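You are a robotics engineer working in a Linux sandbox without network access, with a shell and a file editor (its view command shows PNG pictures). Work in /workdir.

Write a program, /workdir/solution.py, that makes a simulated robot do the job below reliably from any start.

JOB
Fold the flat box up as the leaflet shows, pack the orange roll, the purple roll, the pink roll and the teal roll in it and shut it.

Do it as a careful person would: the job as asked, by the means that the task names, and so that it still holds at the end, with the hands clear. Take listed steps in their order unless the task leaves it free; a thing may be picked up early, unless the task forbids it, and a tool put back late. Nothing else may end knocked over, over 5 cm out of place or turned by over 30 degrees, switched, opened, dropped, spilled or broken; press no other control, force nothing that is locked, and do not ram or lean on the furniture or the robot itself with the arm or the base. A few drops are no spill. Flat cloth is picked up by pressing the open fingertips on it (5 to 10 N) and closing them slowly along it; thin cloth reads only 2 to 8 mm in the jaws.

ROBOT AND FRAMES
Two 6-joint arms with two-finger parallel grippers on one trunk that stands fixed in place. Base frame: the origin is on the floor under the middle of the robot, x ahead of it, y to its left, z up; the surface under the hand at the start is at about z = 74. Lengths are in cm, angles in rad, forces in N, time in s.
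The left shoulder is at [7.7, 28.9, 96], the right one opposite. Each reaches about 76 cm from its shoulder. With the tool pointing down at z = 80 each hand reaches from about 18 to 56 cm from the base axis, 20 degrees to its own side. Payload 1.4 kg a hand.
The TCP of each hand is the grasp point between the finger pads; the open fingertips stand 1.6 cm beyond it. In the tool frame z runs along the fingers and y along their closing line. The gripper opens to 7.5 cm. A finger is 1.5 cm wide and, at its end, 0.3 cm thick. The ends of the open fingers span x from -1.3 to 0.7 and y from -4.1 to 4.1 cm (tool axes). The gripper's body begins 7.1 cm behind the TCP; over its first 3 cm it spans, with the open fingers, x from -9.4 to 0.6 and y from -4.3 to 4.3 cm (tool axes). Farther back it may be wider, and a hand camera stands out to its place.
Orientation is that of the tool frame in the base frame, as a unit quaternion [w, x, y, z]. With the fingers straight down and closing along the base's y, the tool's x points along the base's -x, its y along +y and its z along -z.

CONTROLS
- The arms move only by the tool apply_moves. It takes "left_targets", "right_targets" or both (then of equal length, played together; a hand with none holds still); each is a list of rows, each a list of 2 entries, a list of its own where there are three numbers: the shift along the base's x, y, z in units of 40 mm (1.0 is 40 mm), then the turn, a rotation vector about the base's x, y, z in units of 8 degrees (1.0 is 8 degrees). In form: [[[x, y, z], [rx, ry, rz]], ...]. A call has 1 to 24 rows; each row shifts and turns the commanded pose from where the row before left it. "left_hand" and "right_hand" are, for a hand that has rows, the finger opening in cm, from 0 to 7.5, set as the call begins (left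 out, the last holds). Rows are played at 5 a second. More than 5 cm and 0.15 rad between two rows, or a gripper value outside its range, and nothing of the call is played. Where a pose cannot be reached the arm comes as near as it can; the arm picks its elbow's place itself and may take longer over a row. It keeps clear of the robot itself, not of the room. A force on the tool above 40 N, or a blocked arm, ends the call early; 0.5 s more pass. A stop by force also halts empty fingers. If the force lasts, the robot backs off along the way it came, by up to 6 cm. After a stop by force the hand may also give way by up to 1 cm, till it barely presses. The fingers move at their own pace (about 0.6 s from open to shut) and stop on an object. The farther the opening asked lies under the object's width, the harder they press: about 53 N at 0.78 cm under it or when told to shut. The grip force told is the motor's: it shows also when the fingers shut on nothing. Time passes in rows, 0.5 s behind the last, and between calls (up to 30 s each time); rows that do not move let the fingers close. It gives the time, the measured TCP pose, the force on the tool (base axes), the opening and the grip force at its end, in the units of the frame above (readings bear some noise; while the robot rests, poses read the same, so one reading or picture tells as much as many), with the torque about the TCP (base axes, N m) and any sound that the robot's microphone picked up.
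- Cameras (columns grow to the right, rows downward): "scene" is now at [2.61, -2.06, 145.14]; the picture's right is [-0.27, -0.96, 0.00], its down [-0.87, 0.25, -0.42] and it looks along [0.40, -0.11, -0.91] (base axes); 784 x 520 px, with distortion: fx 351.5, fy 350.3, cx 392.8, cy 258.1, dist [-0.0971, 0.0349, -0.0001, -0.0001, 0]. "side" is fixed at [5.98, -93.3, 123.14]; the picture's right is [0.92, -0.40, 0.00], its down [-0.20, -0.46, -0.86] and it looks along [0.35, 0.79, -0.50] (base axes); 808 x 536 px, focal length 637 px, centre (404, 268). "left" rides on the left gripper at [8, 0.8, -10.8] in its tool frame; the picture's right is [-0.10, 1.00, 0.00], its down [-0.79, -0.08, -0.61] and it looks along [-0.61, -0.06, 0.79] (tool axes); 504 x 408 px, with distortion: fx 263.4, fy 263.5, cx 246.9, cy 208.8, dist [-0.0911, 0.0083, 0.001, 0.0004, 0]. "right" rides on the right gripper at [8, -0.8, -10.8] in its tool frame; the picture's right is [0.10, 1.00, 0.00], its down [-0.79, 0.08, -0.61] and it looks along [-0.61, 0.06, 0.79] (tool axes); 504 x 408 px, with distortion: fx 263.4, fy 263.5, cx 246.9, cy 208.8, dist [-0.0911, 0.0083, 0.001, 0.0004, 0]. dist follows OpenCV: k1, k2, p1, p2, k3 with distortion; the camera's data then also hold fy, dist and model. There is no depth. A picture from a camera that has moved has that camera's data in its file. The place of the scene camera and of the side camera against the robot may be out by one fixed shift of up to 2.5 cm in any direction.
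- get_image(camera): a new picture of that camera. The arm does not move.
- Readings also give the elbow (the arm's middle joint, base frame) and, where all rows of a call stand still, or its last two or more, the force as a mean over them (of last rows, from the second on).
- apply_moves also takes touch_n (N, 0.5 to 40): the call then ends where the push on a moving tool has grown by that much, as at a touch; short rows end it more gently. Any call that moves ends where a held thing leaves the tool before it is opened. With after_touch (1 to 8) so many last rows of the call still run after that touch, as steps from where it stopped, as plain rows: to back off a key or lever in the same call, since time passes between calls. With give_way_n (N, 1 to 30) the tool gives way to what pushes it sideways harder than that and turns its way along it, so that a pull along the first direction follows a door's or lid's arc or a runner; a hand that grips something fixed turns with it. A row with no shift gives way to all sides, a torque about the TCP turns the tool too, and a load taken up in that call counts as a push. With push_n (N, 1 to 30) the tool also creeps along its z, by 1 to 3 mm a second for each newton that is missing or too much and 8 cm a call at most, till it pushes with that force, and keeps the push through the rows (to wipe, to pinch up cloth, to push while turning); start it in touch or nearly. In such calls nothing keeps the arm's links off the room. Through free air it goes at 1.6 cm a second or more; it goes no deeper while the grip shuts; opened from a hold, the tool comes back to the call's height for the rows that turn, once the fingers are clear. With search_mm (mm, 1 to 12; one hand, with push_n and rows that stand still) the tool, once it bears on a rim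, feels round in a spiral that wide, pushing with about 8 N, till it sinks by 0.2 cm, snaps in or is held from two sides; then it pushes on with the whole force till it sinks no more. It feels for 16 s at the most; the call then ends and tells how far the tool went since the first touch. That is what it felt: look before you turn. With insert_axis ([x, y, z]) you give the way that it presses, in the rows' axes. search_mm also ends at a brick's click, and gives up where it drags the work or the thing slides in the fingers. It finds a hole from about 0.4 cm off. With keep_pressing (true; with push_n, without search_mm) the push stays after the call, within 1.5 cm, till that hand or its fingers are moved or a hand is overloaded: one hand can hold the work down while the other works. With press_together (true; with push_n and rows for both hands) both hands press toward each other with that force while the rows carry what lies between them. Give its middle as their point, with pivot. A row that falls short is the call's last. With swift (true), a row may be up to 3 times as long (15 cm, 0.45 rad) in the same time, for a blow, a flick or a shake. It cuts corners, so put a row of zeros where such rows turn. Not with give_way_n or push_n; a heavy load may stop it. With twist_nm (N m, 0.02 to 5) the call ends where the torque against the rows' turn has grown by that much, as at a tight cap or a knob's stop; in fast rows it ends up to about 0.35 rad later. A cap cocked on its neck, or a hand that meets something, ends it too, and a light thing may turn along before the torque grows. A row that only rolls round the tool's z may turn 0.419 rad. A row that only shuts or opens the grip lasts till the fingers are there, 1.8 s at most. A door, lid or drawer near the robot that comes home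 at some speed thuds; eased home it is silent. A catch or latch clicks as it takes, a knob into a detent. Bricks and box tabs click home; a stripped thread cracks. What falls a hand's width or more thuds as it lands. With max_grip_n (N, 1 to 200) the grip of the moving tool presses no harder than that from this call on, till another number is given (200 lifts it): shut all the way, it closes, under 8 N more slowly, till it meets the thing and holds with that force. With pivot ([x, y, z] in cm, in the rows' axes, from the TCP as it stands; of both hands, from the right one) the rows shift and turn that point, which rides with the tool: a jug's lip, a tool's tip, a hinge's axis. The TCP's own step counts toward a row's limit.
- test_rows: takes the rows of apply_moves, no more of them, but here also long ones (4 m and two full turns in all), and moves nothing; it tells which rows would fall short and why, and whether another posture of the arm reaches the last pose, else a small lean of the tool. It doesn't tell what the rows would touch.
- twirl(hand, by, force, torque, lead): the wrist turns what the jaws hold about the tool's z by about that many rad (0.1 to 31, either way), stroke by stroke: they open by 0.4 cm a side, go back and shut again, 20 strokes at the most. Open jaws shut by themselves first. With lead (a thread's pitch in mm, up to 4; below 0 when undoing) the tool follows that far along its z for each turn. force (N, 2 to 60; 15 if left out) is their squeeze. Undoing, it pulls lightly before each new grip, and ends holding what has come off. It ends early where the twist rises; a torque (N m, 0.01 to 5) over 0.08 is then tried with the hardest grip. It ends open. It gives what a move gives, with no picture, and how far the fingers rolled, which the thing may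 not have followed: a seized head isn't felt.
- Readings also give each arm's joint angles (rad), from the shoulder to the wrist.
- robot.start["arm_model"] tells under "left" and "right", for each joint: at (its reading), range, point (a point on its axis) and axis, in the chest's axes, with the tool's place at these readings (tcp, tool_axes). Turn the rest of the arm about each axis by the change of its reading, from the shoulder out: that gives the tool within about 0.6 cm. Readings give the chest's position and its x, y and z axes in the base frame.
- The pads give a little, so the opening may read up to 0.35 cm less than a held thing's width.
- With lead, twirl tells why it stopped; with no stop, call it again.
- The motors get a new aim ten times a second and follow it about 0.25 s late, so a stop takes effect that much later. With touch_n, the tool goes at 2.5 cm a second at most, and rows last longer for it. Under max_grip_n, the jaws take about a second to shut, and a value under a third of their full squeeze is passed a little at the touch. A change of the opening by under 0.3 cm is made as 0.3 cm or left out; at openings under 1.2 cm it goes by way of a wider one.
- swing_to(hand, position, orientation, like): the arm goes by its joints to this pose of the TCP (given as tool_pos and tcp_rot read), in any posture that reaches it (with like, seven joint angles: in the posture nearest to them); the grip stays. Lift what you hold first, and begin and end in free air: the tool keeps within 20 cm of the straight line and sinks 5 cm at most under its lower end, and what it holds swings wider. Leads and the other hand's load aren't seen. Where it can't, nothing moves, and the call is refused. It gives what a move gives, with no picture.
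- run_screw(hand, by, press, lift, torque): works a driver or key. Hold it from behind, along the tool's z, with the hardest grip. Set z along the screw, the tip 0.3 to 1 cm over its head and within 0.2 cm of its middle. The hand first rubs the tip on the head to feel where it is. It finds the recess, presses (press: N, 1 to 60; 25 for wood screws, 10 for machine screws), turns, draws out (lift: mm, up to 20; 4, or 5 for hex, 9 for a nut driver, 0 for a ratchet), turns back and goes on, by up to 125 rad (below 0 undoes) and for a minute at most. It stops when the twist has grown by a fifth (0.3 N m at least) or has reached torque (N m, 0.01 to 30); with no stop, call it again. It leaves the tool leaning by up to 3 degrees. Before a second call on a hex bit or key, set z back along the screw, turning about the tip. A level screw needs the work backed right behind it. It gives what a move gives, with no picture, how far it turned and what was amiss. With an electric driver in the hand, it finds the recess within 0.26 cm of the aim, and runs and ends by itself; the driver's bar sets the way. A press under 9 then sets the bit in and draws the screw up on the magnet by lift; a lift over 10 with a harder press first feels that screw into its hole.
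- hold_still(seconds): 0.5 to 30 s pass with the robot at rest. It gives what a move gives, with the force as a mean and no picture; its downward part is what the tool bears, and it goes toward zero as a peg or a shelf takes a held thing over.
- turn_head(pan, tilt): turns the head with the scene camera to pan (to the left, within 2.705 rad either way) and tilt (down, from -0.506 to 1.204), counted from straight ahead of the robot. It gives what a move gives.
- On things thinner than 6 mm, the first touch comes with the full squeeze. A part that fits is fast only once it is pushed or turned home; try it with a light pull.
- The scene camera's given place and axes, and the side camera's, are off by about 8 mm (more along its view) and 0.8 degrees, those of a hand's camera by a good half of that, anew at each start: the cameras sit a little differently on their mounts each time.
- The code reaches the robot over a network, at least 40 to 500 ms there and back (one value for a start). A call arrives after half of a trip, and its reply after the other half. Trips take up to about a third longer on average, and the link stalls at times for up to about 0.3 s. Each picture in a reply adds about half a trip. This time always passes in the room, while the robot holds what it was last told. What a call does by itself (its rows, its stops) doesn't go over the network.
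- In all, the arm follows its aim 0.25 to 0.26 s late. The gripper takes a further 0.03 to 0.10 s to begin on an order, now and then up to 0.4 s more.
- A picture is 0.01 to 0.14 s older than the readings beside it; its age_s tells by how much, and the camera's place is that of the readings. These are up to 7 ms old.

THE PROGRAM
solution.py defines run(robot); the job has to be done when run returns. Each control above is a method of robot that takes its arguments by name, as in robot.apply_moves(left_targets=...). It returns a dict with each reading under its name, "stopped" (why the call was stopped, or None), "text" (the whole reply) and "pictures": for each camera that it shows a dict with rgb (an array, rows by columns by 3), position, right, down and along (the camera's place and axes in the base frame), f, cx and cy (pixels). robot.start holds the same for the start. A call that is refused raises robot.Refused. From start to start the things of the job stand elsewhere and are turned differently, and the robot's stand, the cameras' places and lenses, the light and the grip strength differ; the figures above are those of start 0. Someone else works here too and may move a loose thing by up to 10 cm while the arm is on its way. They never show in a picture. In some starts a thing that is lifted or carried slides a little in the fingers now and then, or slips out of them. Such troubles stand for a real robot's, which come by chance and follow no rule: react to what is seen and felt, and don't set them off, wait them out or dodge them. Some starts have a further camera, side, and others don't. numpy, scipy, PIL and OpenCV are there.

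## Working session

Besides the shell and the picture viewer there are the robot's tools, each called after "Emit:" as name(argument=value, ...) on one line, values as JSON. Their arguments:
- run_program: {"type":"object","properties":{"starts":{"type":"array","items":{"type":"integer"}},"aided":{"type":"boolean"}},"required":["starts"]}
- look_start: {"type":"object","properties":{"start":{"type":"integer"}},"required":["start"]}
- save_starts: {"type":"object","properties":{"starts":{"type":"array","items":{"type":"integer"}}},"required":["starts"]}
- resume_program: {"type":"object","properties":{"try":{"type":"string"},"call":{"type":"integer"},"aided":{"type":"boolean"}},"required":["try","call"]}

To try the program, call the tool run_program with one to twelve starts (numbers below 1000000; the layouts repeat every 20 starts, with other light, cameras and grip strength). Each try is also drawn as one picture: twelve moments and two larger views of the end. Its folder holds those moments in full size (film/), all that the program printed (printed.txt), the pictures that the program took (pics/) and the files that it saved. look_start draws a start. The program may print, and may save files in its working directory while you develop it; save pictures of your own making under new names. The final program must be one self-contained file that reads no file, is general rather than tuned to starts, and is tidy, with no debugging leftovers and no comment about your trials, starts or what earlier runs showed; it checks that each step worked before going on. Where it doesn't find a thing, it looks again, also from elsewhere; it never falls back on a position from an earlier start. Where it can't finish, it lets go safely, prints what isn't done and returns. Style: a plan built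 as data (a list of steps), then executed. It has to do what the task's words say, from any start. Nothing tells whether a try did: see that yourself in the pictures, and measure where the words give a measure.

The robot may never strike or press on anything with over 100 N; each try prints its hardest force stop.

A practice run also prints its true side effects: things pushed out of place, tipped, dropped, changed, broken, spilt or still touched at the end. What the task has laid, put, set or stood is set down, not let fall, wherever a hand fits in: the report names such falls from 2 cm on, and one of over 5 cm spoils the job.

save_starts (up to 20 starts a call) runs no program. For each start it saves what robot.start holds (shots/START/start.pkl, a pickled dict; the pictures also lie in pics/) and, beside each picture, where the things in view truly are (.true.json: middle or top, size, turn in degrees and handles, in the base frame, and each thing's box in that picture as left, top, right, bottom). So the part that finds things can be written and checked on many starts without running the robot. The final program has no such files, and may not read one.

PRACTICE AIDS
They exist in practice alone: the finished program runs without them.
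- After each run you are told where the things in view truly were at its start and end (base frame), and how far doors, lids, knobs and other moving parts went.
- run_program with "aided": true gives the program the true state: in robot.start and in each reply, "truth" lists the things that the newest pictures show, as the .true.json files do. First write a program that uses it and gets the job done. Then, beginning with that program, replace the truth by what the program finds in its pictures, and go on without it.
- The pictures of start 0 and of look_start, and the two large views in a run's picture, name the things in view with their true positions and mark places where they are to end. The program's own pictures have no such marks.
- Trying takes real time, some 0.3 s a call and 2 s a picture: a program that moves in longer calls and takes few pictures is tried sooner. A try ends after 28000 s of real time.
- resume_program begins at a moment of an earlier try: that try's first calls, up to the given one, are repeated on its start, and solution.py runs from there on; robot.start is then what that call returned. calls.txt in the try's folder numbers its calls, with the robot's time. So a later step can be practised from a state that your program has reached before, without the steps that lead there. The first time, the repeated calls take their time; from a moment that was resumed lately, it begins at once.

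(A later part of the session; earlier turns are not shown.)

```bash
cd /workdir && ls && ls src && wc -l src/* devbot.py common.py
```

```text
__pycache__
cam.py
common.py
devbot.py
dv.py
e17.py
e18.py
e19.py
e20.py
e21.py
e22.py
e23.py
e24.py
e25.py
flatfit.py
l.sh
lk.py
mk.sh
mock.py
mont.py
old
p.sh
pics
runs
shots
solution.py
src
start0
t11.py
t12.py
t13.py
t14.py
t15.py
v
a_geom.py
b_vision.py
c_robot.py
d_fold.py
e_roll.py
f_twist.py
g_front.py
  274 src/a_geom.py
  196 src/b_vision.py
  323 src/c_robot.py
   36 src/d_fold.py
  207 src/e_roll.py
  118 src/f_twist.py
  101 src/g_front.py
   79 devbot.py
   32 common.py
 1366 total
```

```bash
cd /workdir && cat src/a_geom.py src/c_robot.py
```

```text
import copy

import cv2
import numpy as np
from scipy.spatial.transform import Rotation

# ---------------------------------------------------------------- geometry
# Lengths are in cm. Hinge angles and leans are in degrees, joint angles in radians.

TABLE = 74.0
X, Y, UP = np.eye(3)
HANDS = ("left", "right")


class Failed(Exception):
    """A step did not work."""


def vec(*values):
    return np.array(values, float)


def unit(v):
    return v / (np.linalg.norm(v, axis=-1, keepdims=True) + 1e-12)


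def sin(degrees):
    return np.sin(np.radians(degrees))


def cos(degrees):
    return np.cos(np.radians(degrees))


def turn(axis, degrees):
    return cv2.Rodrigues(np.asarray(axis, float) * np.radians(degrees))[0]


def rotation_vector(R):
    return Rotation.from_matrix(R).as_rotvec()


def about(k, radians):
    """Rotations about base axis k, for an array of angles."""
    i, j = (k + 1) % 3, (k + 2) % 3
    R = np.zeros(np.shape(radians) + (3, 3))
    R[..., k, k] = 1
    R[..., i, i] = R[..., j, j] = np.cos(radians)
    R[..., j, i] = np.sin(radians)
    R[..., i, j] = -R[..., j, i]
    return R


def between(a, b, t):
    """The pose a share t of the way from pose a to pose b."""
    return a[0] + (b[0] - a[0]) * t, cv2.Rodrigues(rotation_vector(b[1] @ a[1].T) * t)[0] @ a[1]


# ---------------------------------------------------------------- the arms' shape

SHOULDER, UPPER_ARM, FOREARM, WRIST = vec(2, 0, 0), vec(0, 0, 26.4), vec(24.5, 0, 6), vec(7.4, 0, 0)
WRIST_TO_TCP = vec(4.4, 0, 16.63)
TOOL_AT_ZERO = np.array([[0, 0, 1.0], [0, 1, 0], [-1, 0, 0]])
LOWEST = vec(-2.58, -1.536, -1.536, -1.536, -1.536, -2.059)
HIGHEST = vec(2.58, 2.059, 1.483, 1.536, 1.536, 2.059)
TIP = 1.8
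WIDE = 7.4

# Balls (x, y, z, radius; tool axes) that cover a finger, counted from its pad, and the rest of the hand.
FINGER_BALLS = np.array([(x, y, z, r) for xs, y, z, r in (
    ((0,), .2, 1.0, .8), ((-.3, -1.6), .3, -.3, 1.0), ((-.4, -2.1, -3.5), .5, -2.0, 1.25),
    ((-.6, -3, -5.2), .9, -3.9, 1.5), ((-.7, -3.2, -5.7, -8), 1.2, -5.9, 1.7)) for x in xs])
HAND_BALLS = np.array([(x, y, -8.3, 2.4) for x in (-1.4, -4.4, -7.4) for y in (-2.4, 2.4)]
                      + [(-4.4, 0, z, 3.3) for z in (-10.5, -13.5, -16.5)]
                      + [(1, 0, -12.3, 1.5), (3.5, 0, -12.3, 1.5), (6, 0, -12.3, 1.5), (8.6, 0, -12.1, 2.4)])
LINK_RADII = vec(4.2, 4.2, 4.2, 4.2, 4.2, 4.2, 4.2, 4.2, 4.6, 5.4, 4.4)
UPPER_BALLS = slice(2 * len(FINGER_BALLS), 2 * len(FINGER_BALLS) + 4)


class Linkage:
    """Kinematics of one arm. Joints are counted from the pose with the upper arm up and the hand ahead."""

    def __init__(self, base):
        self.base = base

    def frames(self, q):
        """Joint places, joint axes and the tool's pose."""
        yaw = about(2, q[..., 0])
        upper, fore, pitch = (yaw @ about(1, q[..., 1:n].sum(-1)) for n in (2, 3, 4))
        R = pitch @ about(2, q[..., 4]) @ about(0, q[..., 5]) @ TOOL_AT_ZERO
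        shoulder = self.base + yaw @ SHOULDER
        elbow = shoulder + upper @ UPPER_ARM
        bend = elbow + fore @ FOREARM
        wrist = bend + pitch @ WRIST
        places = np.stack([self.base + 0 * wrist, shoulder, elbow, bend, wrist, wrist], -2)
        axes = np.stack([yaw[..., 2], yaw[..., 1], yaw[..., 1], yaw[..., 1], pitch[..., 2], R[..., 2]], -2)
        return places, axes, wrist + R @ WRIST_TO_TCP, R

    def pose(self, q):
        return self.frames(q)[2:]

    def jacobian(self, q, point=None):
        places, axes, p, _ = self.frames(q)
        return np.vstack([np.cross(axes, (p if point is None else point) - places).T, axes.T])

    def joints(self, p, R):
        """The joints for a pose; NaN beyond the arm's length."""
        w = p - R @ WRIST_TO_TCP - self.base
        yaw = np.arctan2(w[..., 1], w[..., 0])
        M = about(2, -yaw) @ R @ TOOL_AT_ZERO.T
        pitch = np.arctan2(-M[..., 2, 0], M[..., 0, 0])
        out = np.hypot(w[..., 0], w[..., 1]) - SHOULDER[0] - WRIST[0] * np.cos(pitch)
        up = w[..., 2] + WRIST[0] * np.sin(pitch)
        a, b = UPPER_ARM[2], np.linalg.norm(FOREARM)
        c = (out ** 2 + up ** 2 - a * a - b * b) / (2 * a * b)
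        bend = np.arccos(np.where(np.abs(c) < 1, c, np.nan))
        shoulder = np.arctan2(out, up) - np.arctan2(b * np.sin(bend), a + b * np.cos(bend))
        elbow = bend - np.arctan2(FOREARM[0], FOREARM[2])
        return np.stack([yaw, shoulder, elbow, pitch - shoulder - elbow,
                         np.arcsin(np.clip(M[..., 1, 0], -1, 1)), np.arctan2(-M[..., 1, 2], M[..., 1, 1])], -1)

    def balls(self, q, opening):
        """Centres and radii of balls that cover the arm: the fingers first, the camera last."""
        places, axes, p, R = self.frames(q)
        shoulder, elbow, bend, wrist = (places[..., k, :] for k in (1, 2, 3, 4))
        crook = elbow + about(2, q[..., 0]) @ about(1, q[..., 1] + q[..., 2]) @ vec(3, 0, 5.5)
        links = [shoulder + (elbow - shoulder) * t for t in (0, .25, .5, .75, 1)]
        links += [crook + (bend - crook) * t for t in (0, .25, .5, .75, 1)] + [wrist + 6.8 * axes[..., 4, :]]
        finger = FINGER_BALLS + [0, opening / 2, 0, 0]
        hand = np.vstack([finger, finger * [1, -1, 1, 1], HAND_BALLS])
        on_hand = p[..., None, :] + hand[:, :3] @ np.swapaxes(R, -1, -2)
        n = 2 * len(finger)
        centres = np.concatenate([on_hand[..., :n, :], np.stack(links, -2), on_hand[..., n:, :]], -2)
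        return centres, np.r_[hand[:n, 3], LINK_RADII, hand[n:, 3]]


# ---------------------------------------------------------------- the box's shape
# Box axes: the origin is in the middle of the base, on the table; y points to the front wall,
# x to the side that is called far.

HALF = 0.15


def mirrored(outline):
    return [(-x, y) for x, y in outline[::-1]]


SIDE = [(8.15, -8.3), (12.07, -8.3), (12.07, 8.3), (8.15, 8.3)]
FRONT_EAR = [(8.38, 8.3), (11.9, 8.3), (11.9, 11.45), (10.95, 13.3), (8.38, 13.3)]
BACK_EAR = [(8.38, -12.9), (10.95, -12.9), (11.9, -11.1), (11.9, -8.3), (8.38, -8.3)]
WING = [(7.7, -28.25), (10.8, -27.05), (10.8, -16.5), (10.3, -15.4), (9.4, -14.3), (8.5, -13.6), (7.7, -13.25)]
SLOTS = [[(x, 7.85), (x + 3.6, 7.85), (x + 3.6, 8.2), (x, 8.2)] for x in (-6.3, 2.7)]

# Each panel on the flat blank: its parent, the middle of its crease, the way it points from there,
# its outline (counter-clockwise) and which sides of that outline are cut edges.
PANELS = {
    "base": (None, None, None, [(-8.15, -8.66), (8.15, -8.66), (8.15, 8.67), (-8.15, 8.67)], ()),
    "far side": ("base", (8.15, 0), X, SIDE, (1,)),
    "near side": ("base", (-8.15, 0), -X, mirrored(SIDE), (1,)),
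    "far front ear": ("far side", (10.15, 8.3), Y, FRONT_EAR, (1, 2, 3, 4)),
    "near front ear": ("near side", (-10.15, 8.3), Y, mirrored(FRONT_EAR), (0, 1, 2, 4)),
    "far back ear": ("far side", (10.15, -8.3), -Y, BACK_EAR, (0, 1, 2, 4)),
    "near back ear": ("near side", (-10.15, -8.3), -Y, mirrored(BACK_EAR), (1, 2, 3, 4)),
    "front wall": ("base", (0, 8.67), Y, [(-8.2, 8.67), (8.2, 8.67), (8.2, 12.56), (-8.2, 12.56)], (1, 3)),
    "wall top": ("front wall", (0, 12.56), Y, [(-7.85, 12.56), (7.85, 12.56), (7.85, 13.24), (-7.85, 13.24)], (1, 3)),
    "inner wall": ("wall top", (0, 13.24), Y, [(-7.85, 13.24), (7.85, 13.24), (7.55, 16.95), (-7.55, 16.95)], (1, 2, 3)),
    "back wall": ("base", (0, -8.66), -Y, [(-8.15, -12.58), (8.15, -12.58), (8.15, -8.66), (-8.15, -8.66)], (1, 3)),
    "lid": ("back wall", (0, -12.58), -Y, [(-7.7, -28.85), (7.7, -28.85), (7.7, -12.58), (-7.7, -12.58)], ()),
    "far wing": ("lid", (7.7, -21.5), X, WING, (0, 1, 2, 3, 4, 5)),
    "near wing": ("lid", (-7.7, -21.5), -X, mirrored(WING), (0, 1, 2, 3, 4, 5)),
    "flap": ("lid", (0, -28.85), -Y, [(-6.05, -31.95), (6.05, -31.95), (7.2, -28.85), (-7.2, -28.85)], (0, 1, 3)),
}
NAMES = list(PANELS)


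def family(name):
    """A panel and all that hang on it."""
    return [name] + [n for child in NAMES if PANELS[child][0] == name for n in family(child)]


def panel_planes():
    """Each panel as the planes (normal, offset) round it, its two faces first, and which of them are cut."""
    planes, cut = np.zeros((len(NAMES), 9, 4)), np.zeros((len(NAMES), 9), bool)
    planes[:] = (0, 0, 1, HALF)
    planes[:, 1] = (0, 0, -1, HALF)
    for k, name in enumerate(NAMES):
        outline = np.array(PANELS[name][3])
        along = unit(np.roll(outline, -1, 0) - outline)
        normal = np.c_[along[:, 1], -along[:, 0]]
        planes[k, 2:2 + len(outline)] = np.c_[normal, np.zeros(len(outline)), (normal * outline).sum(1)]
        cut[k, [2 + i for i in PANELS[name][4]]] = True
    return planes, cut


def edge_points(step=0.4):
    """Points on both rims of all edges but the tabs', with their tangents and their panels' numbers."""
    edges = [(k, PANELS[n][3], i) for k, n in enumerate(NAMES) for i in range(len(PANELS[n][3]))]
    edges += [(0, slot[::-1], i) for slot in SLOTS for i in (0, 2)]
    points, tangents, owners = [], [], []
    for k, outline, i in edges:
        a, b = vec(*outline[i], 0), vec(*outline[(i + 1) % len(outline)], 0)
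        length = np.linalg.norm(b - a)
        count = max(1, int((length - .4) / step))
        for t in (np.arange(count) + .5) / count * (length - .4) + .2:
            point = a + unit(b - a) * t
            for z in () if point[1] > 16.9 and 2.6 < abs(point[0]) < 6.4 else (HALF, -HALF):
                points.append(point + UP * z)
                tangents.append(unit(b - a))
                owners.append(k)
    return np.array(points), np.array(tangents), np.array(owners)


PLANES, CUT = panel_planes()
EDGE_POINTS, EDGE_TANGENTS, EDGE_OWNERS = edge_points()


class Box:
    """Where the box lies (x, y, heading) and how far each crease is folded."""

    def __init__(self, place, angles=None):
        self.place = np.array(place, float)
        self.angles = dict(angles or {name: 0.0 for name in NAMES[1:]})
        self.R = turn(UP, self.place[2])
        self.origin = vec(*self.place[:2], TABLE)
        frames = {"base": (self.R, self.origin + UP * HALF)}
        for name in NAMES[1:]:
            parent, crease, way = PANELS[name][:3]
            R, shift = frames[parent]
            Q, crease = turn(np.cross(way, UP), self.angles[name]), vec(*crease, 0)
            frames[name] = R @ Q, shift + R @ (crease - Q @ crease)
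        self.turns, self.shifts = (np.array([frames[n][i] for n in NAMES]) for i in (0, 1))

    def folded(self, changes):
        return Box(self.place, {**self.angles, **changes})

    def at(self, point):
        """A point in box axes, in the base frame."""
        return self.origin + np.asarray(point, float) @ self.R.T

    def on(self, name, point):
        """A point of a panel, given as on the flat blank, in the base frame."""
        k = NAMES.index(name)
        return self.shifts[k] + np.asarray(point, float) @ self.turns[k].T

    def crease(self, name):
        """The middle and the axis of a panel's crease."""
        _, middle, way = PANELS[name][:3]
        return self.on(name, vec(*middle, 0)), self.turns[NAMES.index(name)] @ np.cross(way, UP)

    def planes(self):
        normals = PLANES[..., :3] @ self.turns.transpose(0, 2, 1)
        return normals, PLANES[..., 3] + (normals * self.shifts[:, None]).sum(-1)

    def distances(self, points):
        """About how far points are from each panel."""
        normals, offsets = self.planes()
        out = (points @ normals.reshape(-1, 3).T).reshape(points.shape[:-1] + offsets.shape) - offsets
        return np.hypot(np.maximum(out[..., :2].max(-1), 0), np.maximum(out[..., 2:].max(-1), 0))

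    def cast(self, eye, rays):
        """What rays meet (0 nothing, 1 a cut edge, 2 a face of the card) and how far away."""
        normals, offsets = self.planes()
        slope = (rays @ normals.reshape(-1, 3).T).reshape((-1,) + offsets.shape) + 1e-12
        t = (offsets - normals @ eye) / slope
        entry = np.where(slope < 0, t, -np.inf)
        depth = entry.max(-1)
        depth[(depth > np.where(slope > 0, t, np.inf).min(-1)) | (depth < 0)] = np.inf
        rows, first = np.arange(len(rays)), depth.argmin(1)
        depth, plane = depth[rows, first], entry[rows, first].argmax(1)
        kind = np.where(np.isinf(depth), 0, np.where(CUT[first, plane], 1, 2))
        spot = (eye + rays * np.where(kind > 0, depth, 0)[:, None] - self.origin) @ self.R
        for slot in SLOTS:
            kind[(first == 0) & ((spot[:, :2] > slot[0]) & (spot[:, :2] < slot[2])).all(1)] = 1
        return kind, depth


# ---------------------------------------------------------------- moving the arms

STIFFNESS = vec(8000, 8000, 8000, 1000, 1000, 1000)        # of the motors, N cm / rad
FLEX = vec(2, 2, 3, 10, 10, 10) * 1e-5                     # of what the motors do not read, rad / N cm
STICTION = vec(.005, -.003, .016, .0115, .014, .012)       # how far friction lets a joint trail, rad
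STICTION_BY_REACH = vec(0, .00065, 0, 0, 0, 0)             # more of it for each cm that the wrist is out
SAG = vec(0, .0025, .005, 0, 0, 0)
PLATFORM = vec(-40, -42, 79), vec(16.6, 42, 86)             # corners of the plate that carries the arms
PARKED = {"left": vec(.2, -.3, .4, .9, 0, 0), "right": vec(-1, -.3, .4, .9, 0, 0)}
ERRORS = {"left": slice(3, 9), "right": slice(9, 15), "scene": slice(15, 21)}


class Stopped(Failed):
    """The robot ended a move early."""


def wrench(force, lever=(0, 0, 0)):
    """A force that acts at lever from the TCP."""
    return np.r_[force, np.cross(lever, force)]


def block_distance(points, low, high):
    return np.linalg.norm(np.maximum(np.maximum(low - points, points - high), 0), axis=-1)


class Arm(Linkage):
    """One arm. Its true joints are the read ones plus an offset that the hand camera measures."""

    def __init__(self, name, start):
        points = np.array(start["arm_model"][name]["point"]) @ np.array(start["chest axes"]) + start["chest position"]
        super().__init__(vec(*points[0, :2], points[1, 2]))
        self.name = name
        self.offset = np.zeros(6)
        self.mounts = []
        self.unsure = False
        self.read(start)
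        self.accept()
        (p, R), view = self.reading, View(start["pictures"][name])
        self.camera = R.T @ (view.eye - p), R.T @ view.R

    def read(self, reply):
        w, *xyz = reply[self.name + "_tcp_rot"]
        self.reading = vec(*reply[self.name + "_tool_pos"]), Rotation.from_quat([*xyz, w]).as_matrix()
        self.felt = vec(*reply[self.name + "_force"], *np.multiply(reply[self.name + "_torque"], 100))
        self.opening = reply[self.name + "_opening"]
        self.squeeze = reply[self.name + "_finger_force"]

    def accept(self):
        """Take the measured pose as the commanded one, as the robot does after a stop."""
        self.told = self.reading
        self.aim = self.joints(*self.reading)
        self.slack, self.trim, self.load = np.zeros((3, 6))

    @property
    def q(self):
        q = self.joints(*self.reading) + self.offset
        torque = self.jacobian(q).T @ self.felt
        friction = 1.15 * self.stiction(q) * STIFFNESS
        return q + FLEX * (torque - np.clip(torque, -friction, friction))

    @property
    def now(self):
        return self.pose(self.q)

    @property
    def goal(self):
        return self.aim + self.offset

    def stiction(self, q):
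        return STICTION + STICTION_BY_REACH * max(np.linalg.norm((self.frames(q)[0][4] - self.base)[:2]), 8)

    def margin(self, q):
        """How far joints are from their limits; negative where they cannot be reached."""
        q = q - self.offset
        return np.nan_to_num(np.minimum(q - LOWEST, HIGHEST - q).min(-1), nan=-1)

    def give(self, q, load):
        """How far the joints yield to a load that the hand exerts."""
        places, axes, p, _ = self.frames(q)
        return (np.cross(axes, p[..., None, :] - places) @ load[:3] + axes @ load[3:]) * (1 / STIFFNESS + FLEX)

    def command(self, q, load):
        """The pose to command so that the arm, for all its friction, gets to joints q and exerts load there."""
        aim = q - self.offset
        self.slack = np.clip(self.slack + 400 * (aim - self.aim), -1, 1)
        self.aim, self.load = aim, load
        ahead = aim + self.slack * self.stiction(q) - SAG + self.trim + self.give(q, load)
        self.told = self.pose(np.clip(ahead, LOWEST + .004, HIGHEST - .004))
        return self.told


class Robot:
    """The two arms, and what is known of the things round them."""

    def __init__(self, api):
        self.api = api
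        self.arms = {name: Arm(name, api.start) for name in HANDS}
        self.box = None
        self.leaflet = None
        self.bracing = None
        self.low_things = []
        self.scene_error = np.zeros(6)
        self.doubt = np.diag(np.r_[np.zeros(15), 1.5, 1.5, 1.5, .012, .012, .012] ** 2)
        for name, arm in self.arms.items():
            J = arm.jacobian(arm.q)[:3]
            self.doubt[ERRORS[name], ERRORS[name]] = np.linalg.inv(np.diag(np.radians([1.5, 3, 3, 4, 2.5, 2.5]) ** -2) + J.T @ J)

    def take(self, reply):
        for arm in self.arms.values():
            arm.read(reply)
        return reply

    def play(self, paths, grips=None, loads=None, squeeze=None, wait=0, **options):
        """Play joint paths, one row a point. A hand's load grows to the given one over the first rows."""
        count = max(map(len, paths.values())) + wait
        poses = {}
        for name, path in paths.items():
            arm = self.arms[name]
            if arm.margin(np.array(path)).min() < -.03:
                raise Failed(f"the {name} arm cannot reach there")
        for name, path in paths.items():
            arm = self.arms[name]
            before, after = arm.load, (loads or {}).get(name, np.zeros(6))
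            shares = np.minimum(1, np.arange(1, count + 1) / min(4, count))[:, None]
            ramp = after if np.ndim(after) == 2 else before + (after - before) * shares
            poses[name] = [arm.told] + [arm.command(path[min(i, len(path) - 1)], ramp[min(i, len(ramp) - 1)])
                                        for i in range(count)]
        rows = {name: [] for name in paths}
        for i in range(count):
            steps = {name: (p[i + 1][0] - p[i][0], rotation_vector(p[i + 1][1] @ p[i][1].T)) for name, p in poses.items()}
            parts = 1 + int(max(max(np.linalg.norm(a) / 4.5, np.linalg.norm(b) / .14) for a, b in steps.values()))
            for name, (a, b) in steps.items():
                rows[name] += [[list(a / 4 / parts), list(np.degrees(b) / 8 / parts)]] * parts
        options.update({name + "_hand": float(np.clip(width, 0, 7.5)) for name, width in (grips or {}).items()})
        if squeeze:
            options["max_grip_n"] = squeeze
        for i in range(0, max(map(len, rows.values())), 24):
            reply = self.take(self.api.apply_moves(**{n + "_targets": r[i:i + 24] for n, r in rows.items()}, **options))
            trouble = reply["stopped"] or next((f"{k}: {v}" for k, v in reply.items() if "out of reach" in k), None)
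            if trouble and "left the tool" in trouble:
                rest = {}
                for name, path in paths.items():
                    self.arms[name].accept()
                    rest[name] = path[np.abs(np.array(path) - self.arms[name].q).sum(1).argmin():]
                return self.play(rest, grips, loads, squeeze, wait)
            if trouble:
                for name, arm in self.arms.items():
                    if name in paths or name in trouble:
                        arm.accept()
                        arm.unsure = True
                raise Stopped(trouble)
        return reply

    def move(self, arm, *poses, step=1.5, swing=5, grip=None, load=None, **options):
        """Move one hand through poses on straight lines, by step cm or swing degrees a row at most."""
        path, last = [], arm.pose(arm.goal)
        for pose in poses or [last]:
            angle = np.degrees(np.linalg.norm(rotation_vector(pose[1] @ last[1].T)))
            count = max(1, int(np.ceil(max(np.linalg.norm(pose[0] - last[0]) / step, angle / swing))))
            path += [arm.joints(*between(last, pose, (i + 1) / count)) for i in range(count)]
            last = pose
        return self.play({arm.name: path}, None if grip is None else {arm.name: grip},
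                         None if load is None else {arm.name: load}, **options)

    def settle(self, arm, within=.12, tries=4, most=.03):
        """Trim the command until the hand is where it was sent."""
        for _ in range(tries):
            error = arm.goal - arm.q
            effects = arm.jacobian(arm.q, arm.now[0] + TIP * arm.now[1][:, 2]) * error * vec(1, 1, 1, 8, 8, 8)[:, None]
            if np.linalg.norm(effects.sum(1)) < within:
                return
            wrong = np.linalg.norm(effects, axis=0) > within / 2
            arm.trim = np.clip(arm.trim + error * (wrong & (arm.slack * np.sign(error) > .9)), -most, most)
            arm.slack = np.where(wrong, np.sign(error), arm.slack)
            self.move(arm, load=arm.load, wait=1)

    def land(self, arm, pose, gap=.6):
        """Lower the hand in short steps until it touches; how much higher than pose it does."""
        self.move(arm, lifted(pose, gap), step=.5, wait=1)
        for height in np.arange(gap, -2.2, -.2):
            p, R = arm.now
            above = (p - pose[0] + TIP * (R - pose[1])[:, 2])[2]
            if arm.felt[2] > 5.5 or above > height + .85:
                return above
            self.move(arm, lifted(pose, height - .2), wait=1)
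        raise Failed("the fingers found nothing to stand on")

    def other(self, arm):
        return self.arms["left" if arm.name == "right" else "right"]

    def clearance(self, arm, q, opening, box=None, touching=(), other=True, press=0):
        """How far the arm stays from everything at joints q. The fingers may be on the panels named in touching."""
        q = np.nan_to_num(q)
        centres, radii = arm.balls(q, opening)
        soft = centres[..., 2:] - TABLE
        if box or self.box:
            soft = np.concatenate([soft, (box or self.box).distances(centres)], -1)
        if touching:
            soft[..., :2 * len(FINGER_BALLS), :] += np.where(np.isin(["base"] + NAMES, ["base", *touching]), np.inf, 1)
        soft = soft.min(-1)
        as_told = arm.balls(q - arm.offset + arm.give(q, wrench(-1.2 * press * UP)), opening)[0]
        gaps = [soft, block_distance(centres, *PLATFORM) - .5, block_distance(as_told, *PLATFORM) - .5]
        own = np.linalg.norm(centres[..., None, :] - centres[..., None, UPPER_BALLS, :], axis=-1).min(-1) - 6.5
        own[..., UPPER_BALLS.start:UPPER_BALLS.stop + 7] = np.inf
        gaps.append(own)
        if self.leaflet is not None:
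            gaps.append((centres - self.leaflet[0]) @ self.leaflet[1])
        for middle, radius, top in self.low_things:
            out = np.maximum(np.linalg.norm(centres[..., :2] - middle[:2], axis=-1) - radius, 0)
            gaps.append(np.hypot(out, np.maximum(centres[..., 2] - top, 0)))
        if other is not False:
            partner = self.other(arm)
            places, sizes = partner.balls(partner.goal[None] if other is True else other, partner.opening if other is True else WIDE)
            places, sizes = places.reshape(-1, 3), np.tile(sizes, len(places))
            squares = (centres ** 2).sum(-1)[..., None] + (places ** 2).sum(-1) - 2 * centres @ places.T
            gaps.append((np.sqrt(np.maximum(squares, 0)) - sizes).min(-1) - 2.7)
        return (np.min(gaps, 0) - radii).min(-1)

    def travel(self, arm, pose, grip=None):
        """Go to a pose through free air, round whatever is in the way."""
        start, end = arm.goal, arm.joints(*pose)
        if arm.margin(end) < 0:
            raise Failed(f"the {arm.name} arm cannot reach there")
        width = max(arm.opening, grip or 0)

        def line(*stops):
            return np.concatenate([np.linspace(a, b, 2 + int(np.abs((b - a) * vec(55, 45, 40, 30, 28, 22)).max() / 2.5))[1:]
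                                   for a, b in zip(stops, stops[1:])])

        def raised(q, by):
            p, R = arm.pose(q)
            options = [arm.joints(p + UP * by, turn(np.cross(p - arm.base, UP) / 45, lean) @ R) for lean in (0, 15, 30, 50)]
            return next((o for o in options if arm.margin(o) > 0), q)

        ends = self.clearance(arm, np.array([start, end]), width)
        routes = [()] + [(raised(start, a), raised(end, b)) for a, b in ((4, 4), (9, 9), (3, 14), (14, 3), (18, 18))]
        random = np.random.default_rng(0)
        for _ in range(150):
            via = np.clip(raised((start + end) / 2, 8) + random.normal(0, .4, 6), LOWEST + .1, HIGHEST - .1)
            routes.append((raised(start, random.uniform(0, 14)), via, raised(end, random.uniform(0, 14))))
        best = -np.inf, None
        for route in routes:
            path = line(start, *route, end)
            steps = np.arange(1, len(path) + 1)
            wanted = np.minimum(2.5, np.minimum(ends[0] - .2 + .2 * steps, ends[1] - .4 + .2 * steps[::-1]))
            spare = (self.clearance(arm, path, width) - wanted).min()
            best = max(best, (spare, path), key=lambda pair: pair[0])
            if spare >= 0:
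                break
        if best[0] < -1.5:
            raise Failed(f"no free way for the {arm.name} hand")
        arm.trim = np.zeros(6)
        self.play({arm.name: best[1]}, None if grip is None else {arm.name: grip}, wait=2)
        if arm.unsure:
            *xyz, w = Rotation.from_matrix(arm.told[1]).as_quat()
            self.take(self.api.swing_to(hand=arm.name, position=list(arm.told[0]), orientation=[w, *xyz]))
            arm.unsure = False

    def park(self, arm):
        self.travel(arm, arm.pose(PARKED[arm.name]), WIDE)

    def make_way(self, arm, poses):
        """Park the other hand if it is near any of these poses."""
        partner = self.other(arm)
        q = arm.joints(np.array([p for p, _ in poses]), np.array([R for _, R in poses]))
        centres = [each.balls(joints, WIDE)[0].reshape(-1, 3) for each, joints in ((arm, q), (partner, partner.goal))]
        if np.nanmin(np.linalg.norm(centres[0][:, None] - centres[1], axis=-1)) < 18:
            self.park(partner)

    # ------------------------------------------------------------ looking

    def view(self, camera):
        """A new picture. A hand camera's pose is corrected by all that is known of its arm."""
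        view = View(self.api.get_image(camera=camera)["pictures"][camera])
        if camera in self.arms:
            arm = self.arms[camera]
            place, axes = arm.camera
            arm.reading = placed(view.eye, view.R @ axes.T, place)
            if len(arm.mounts) < 5 and (arm.opening > 5 or not arm.mounts):
                arm.mounts.append(mount_shift(view, arm.reading, arm.opening))
            p, R = arm.now
            view.eye, view.R = p + R @ (place + np.median(arm.mounts, 0)), R @ axes
        else:
            view.shift(self.scene_error)
        balls = [[part[:-4 if name == camera else None] for part in arm.balls(arm.q, arm.opening)]
                 for name, arm in self.arms.items()]
        view.balls = np.vstack([b[0] for b in balls]), np.concatenate([b[1] for b in balls]) + .1
        return view

    def look(self, camera, ranges=None, slid=.6):
        """Measure the box with a camera, and with it that camera's own errors.

        ranges gives for each crease in doubt the span that its angle may lie in;
        slid is how far the box may have moved.
        """
        view, box, ranges = self.view(camera), self.box, ranges or {}
        link = np.zeros((6, 21))
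        link[:, :3] = -np.array([[*X, 0, 0, 0], [*Y, 0, 0, 0], np.radians([*np.cross(UP, view.eye - box.origin), *UP])]).T
        arm = self.arms.get(camera)
        link[:, ERRORS[camera]] = arm.jacobian(arm.q, view.eye) if arm else np.eye(6)
        loose = {name: 3.0 for name in NAMES[1:] if box.angles[name] and name not in ranges}
        tries = []
        for far in (slid, 2.5 + slid):
            doubt = self.doubt + np.diag(np.r_[far, far, 3 * far, np.zeros(18)] ** 2)
            prior = link @ doubt @ link.T + np.diag(vec(.15, .15, .15, .007, .007, .007) ** 2)
            fit = best_fit(view, box, prior, loose if arm else {}, ranges)
            tries.append((fit.score - 8 * len(tries), fit, doubt, prior))
            if fit.agree > .8 * fit.count:
                break
        _, fit, doubt, prior = max(tries, key=lambda each: each[0])
        self.seen = fit
        if not fit.good:
            raise Failed("the box is not seen where it should be")
        gain = doubt @ link.T @ np.linalg.inv(prior)
        change = gain @ fit.change
        self.doubt = doubt - gain @ (prior - fit.spread) @ gain.T
        for name, each in self.arms.items():
            each.offset = each.offset + change[ERRORS[name]]
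        self.scene_error = self.scene_error + change[ERRORS["scene"]]
        self.box = Box(box.place + change[:3], fit.box.angles)
        return fit
```

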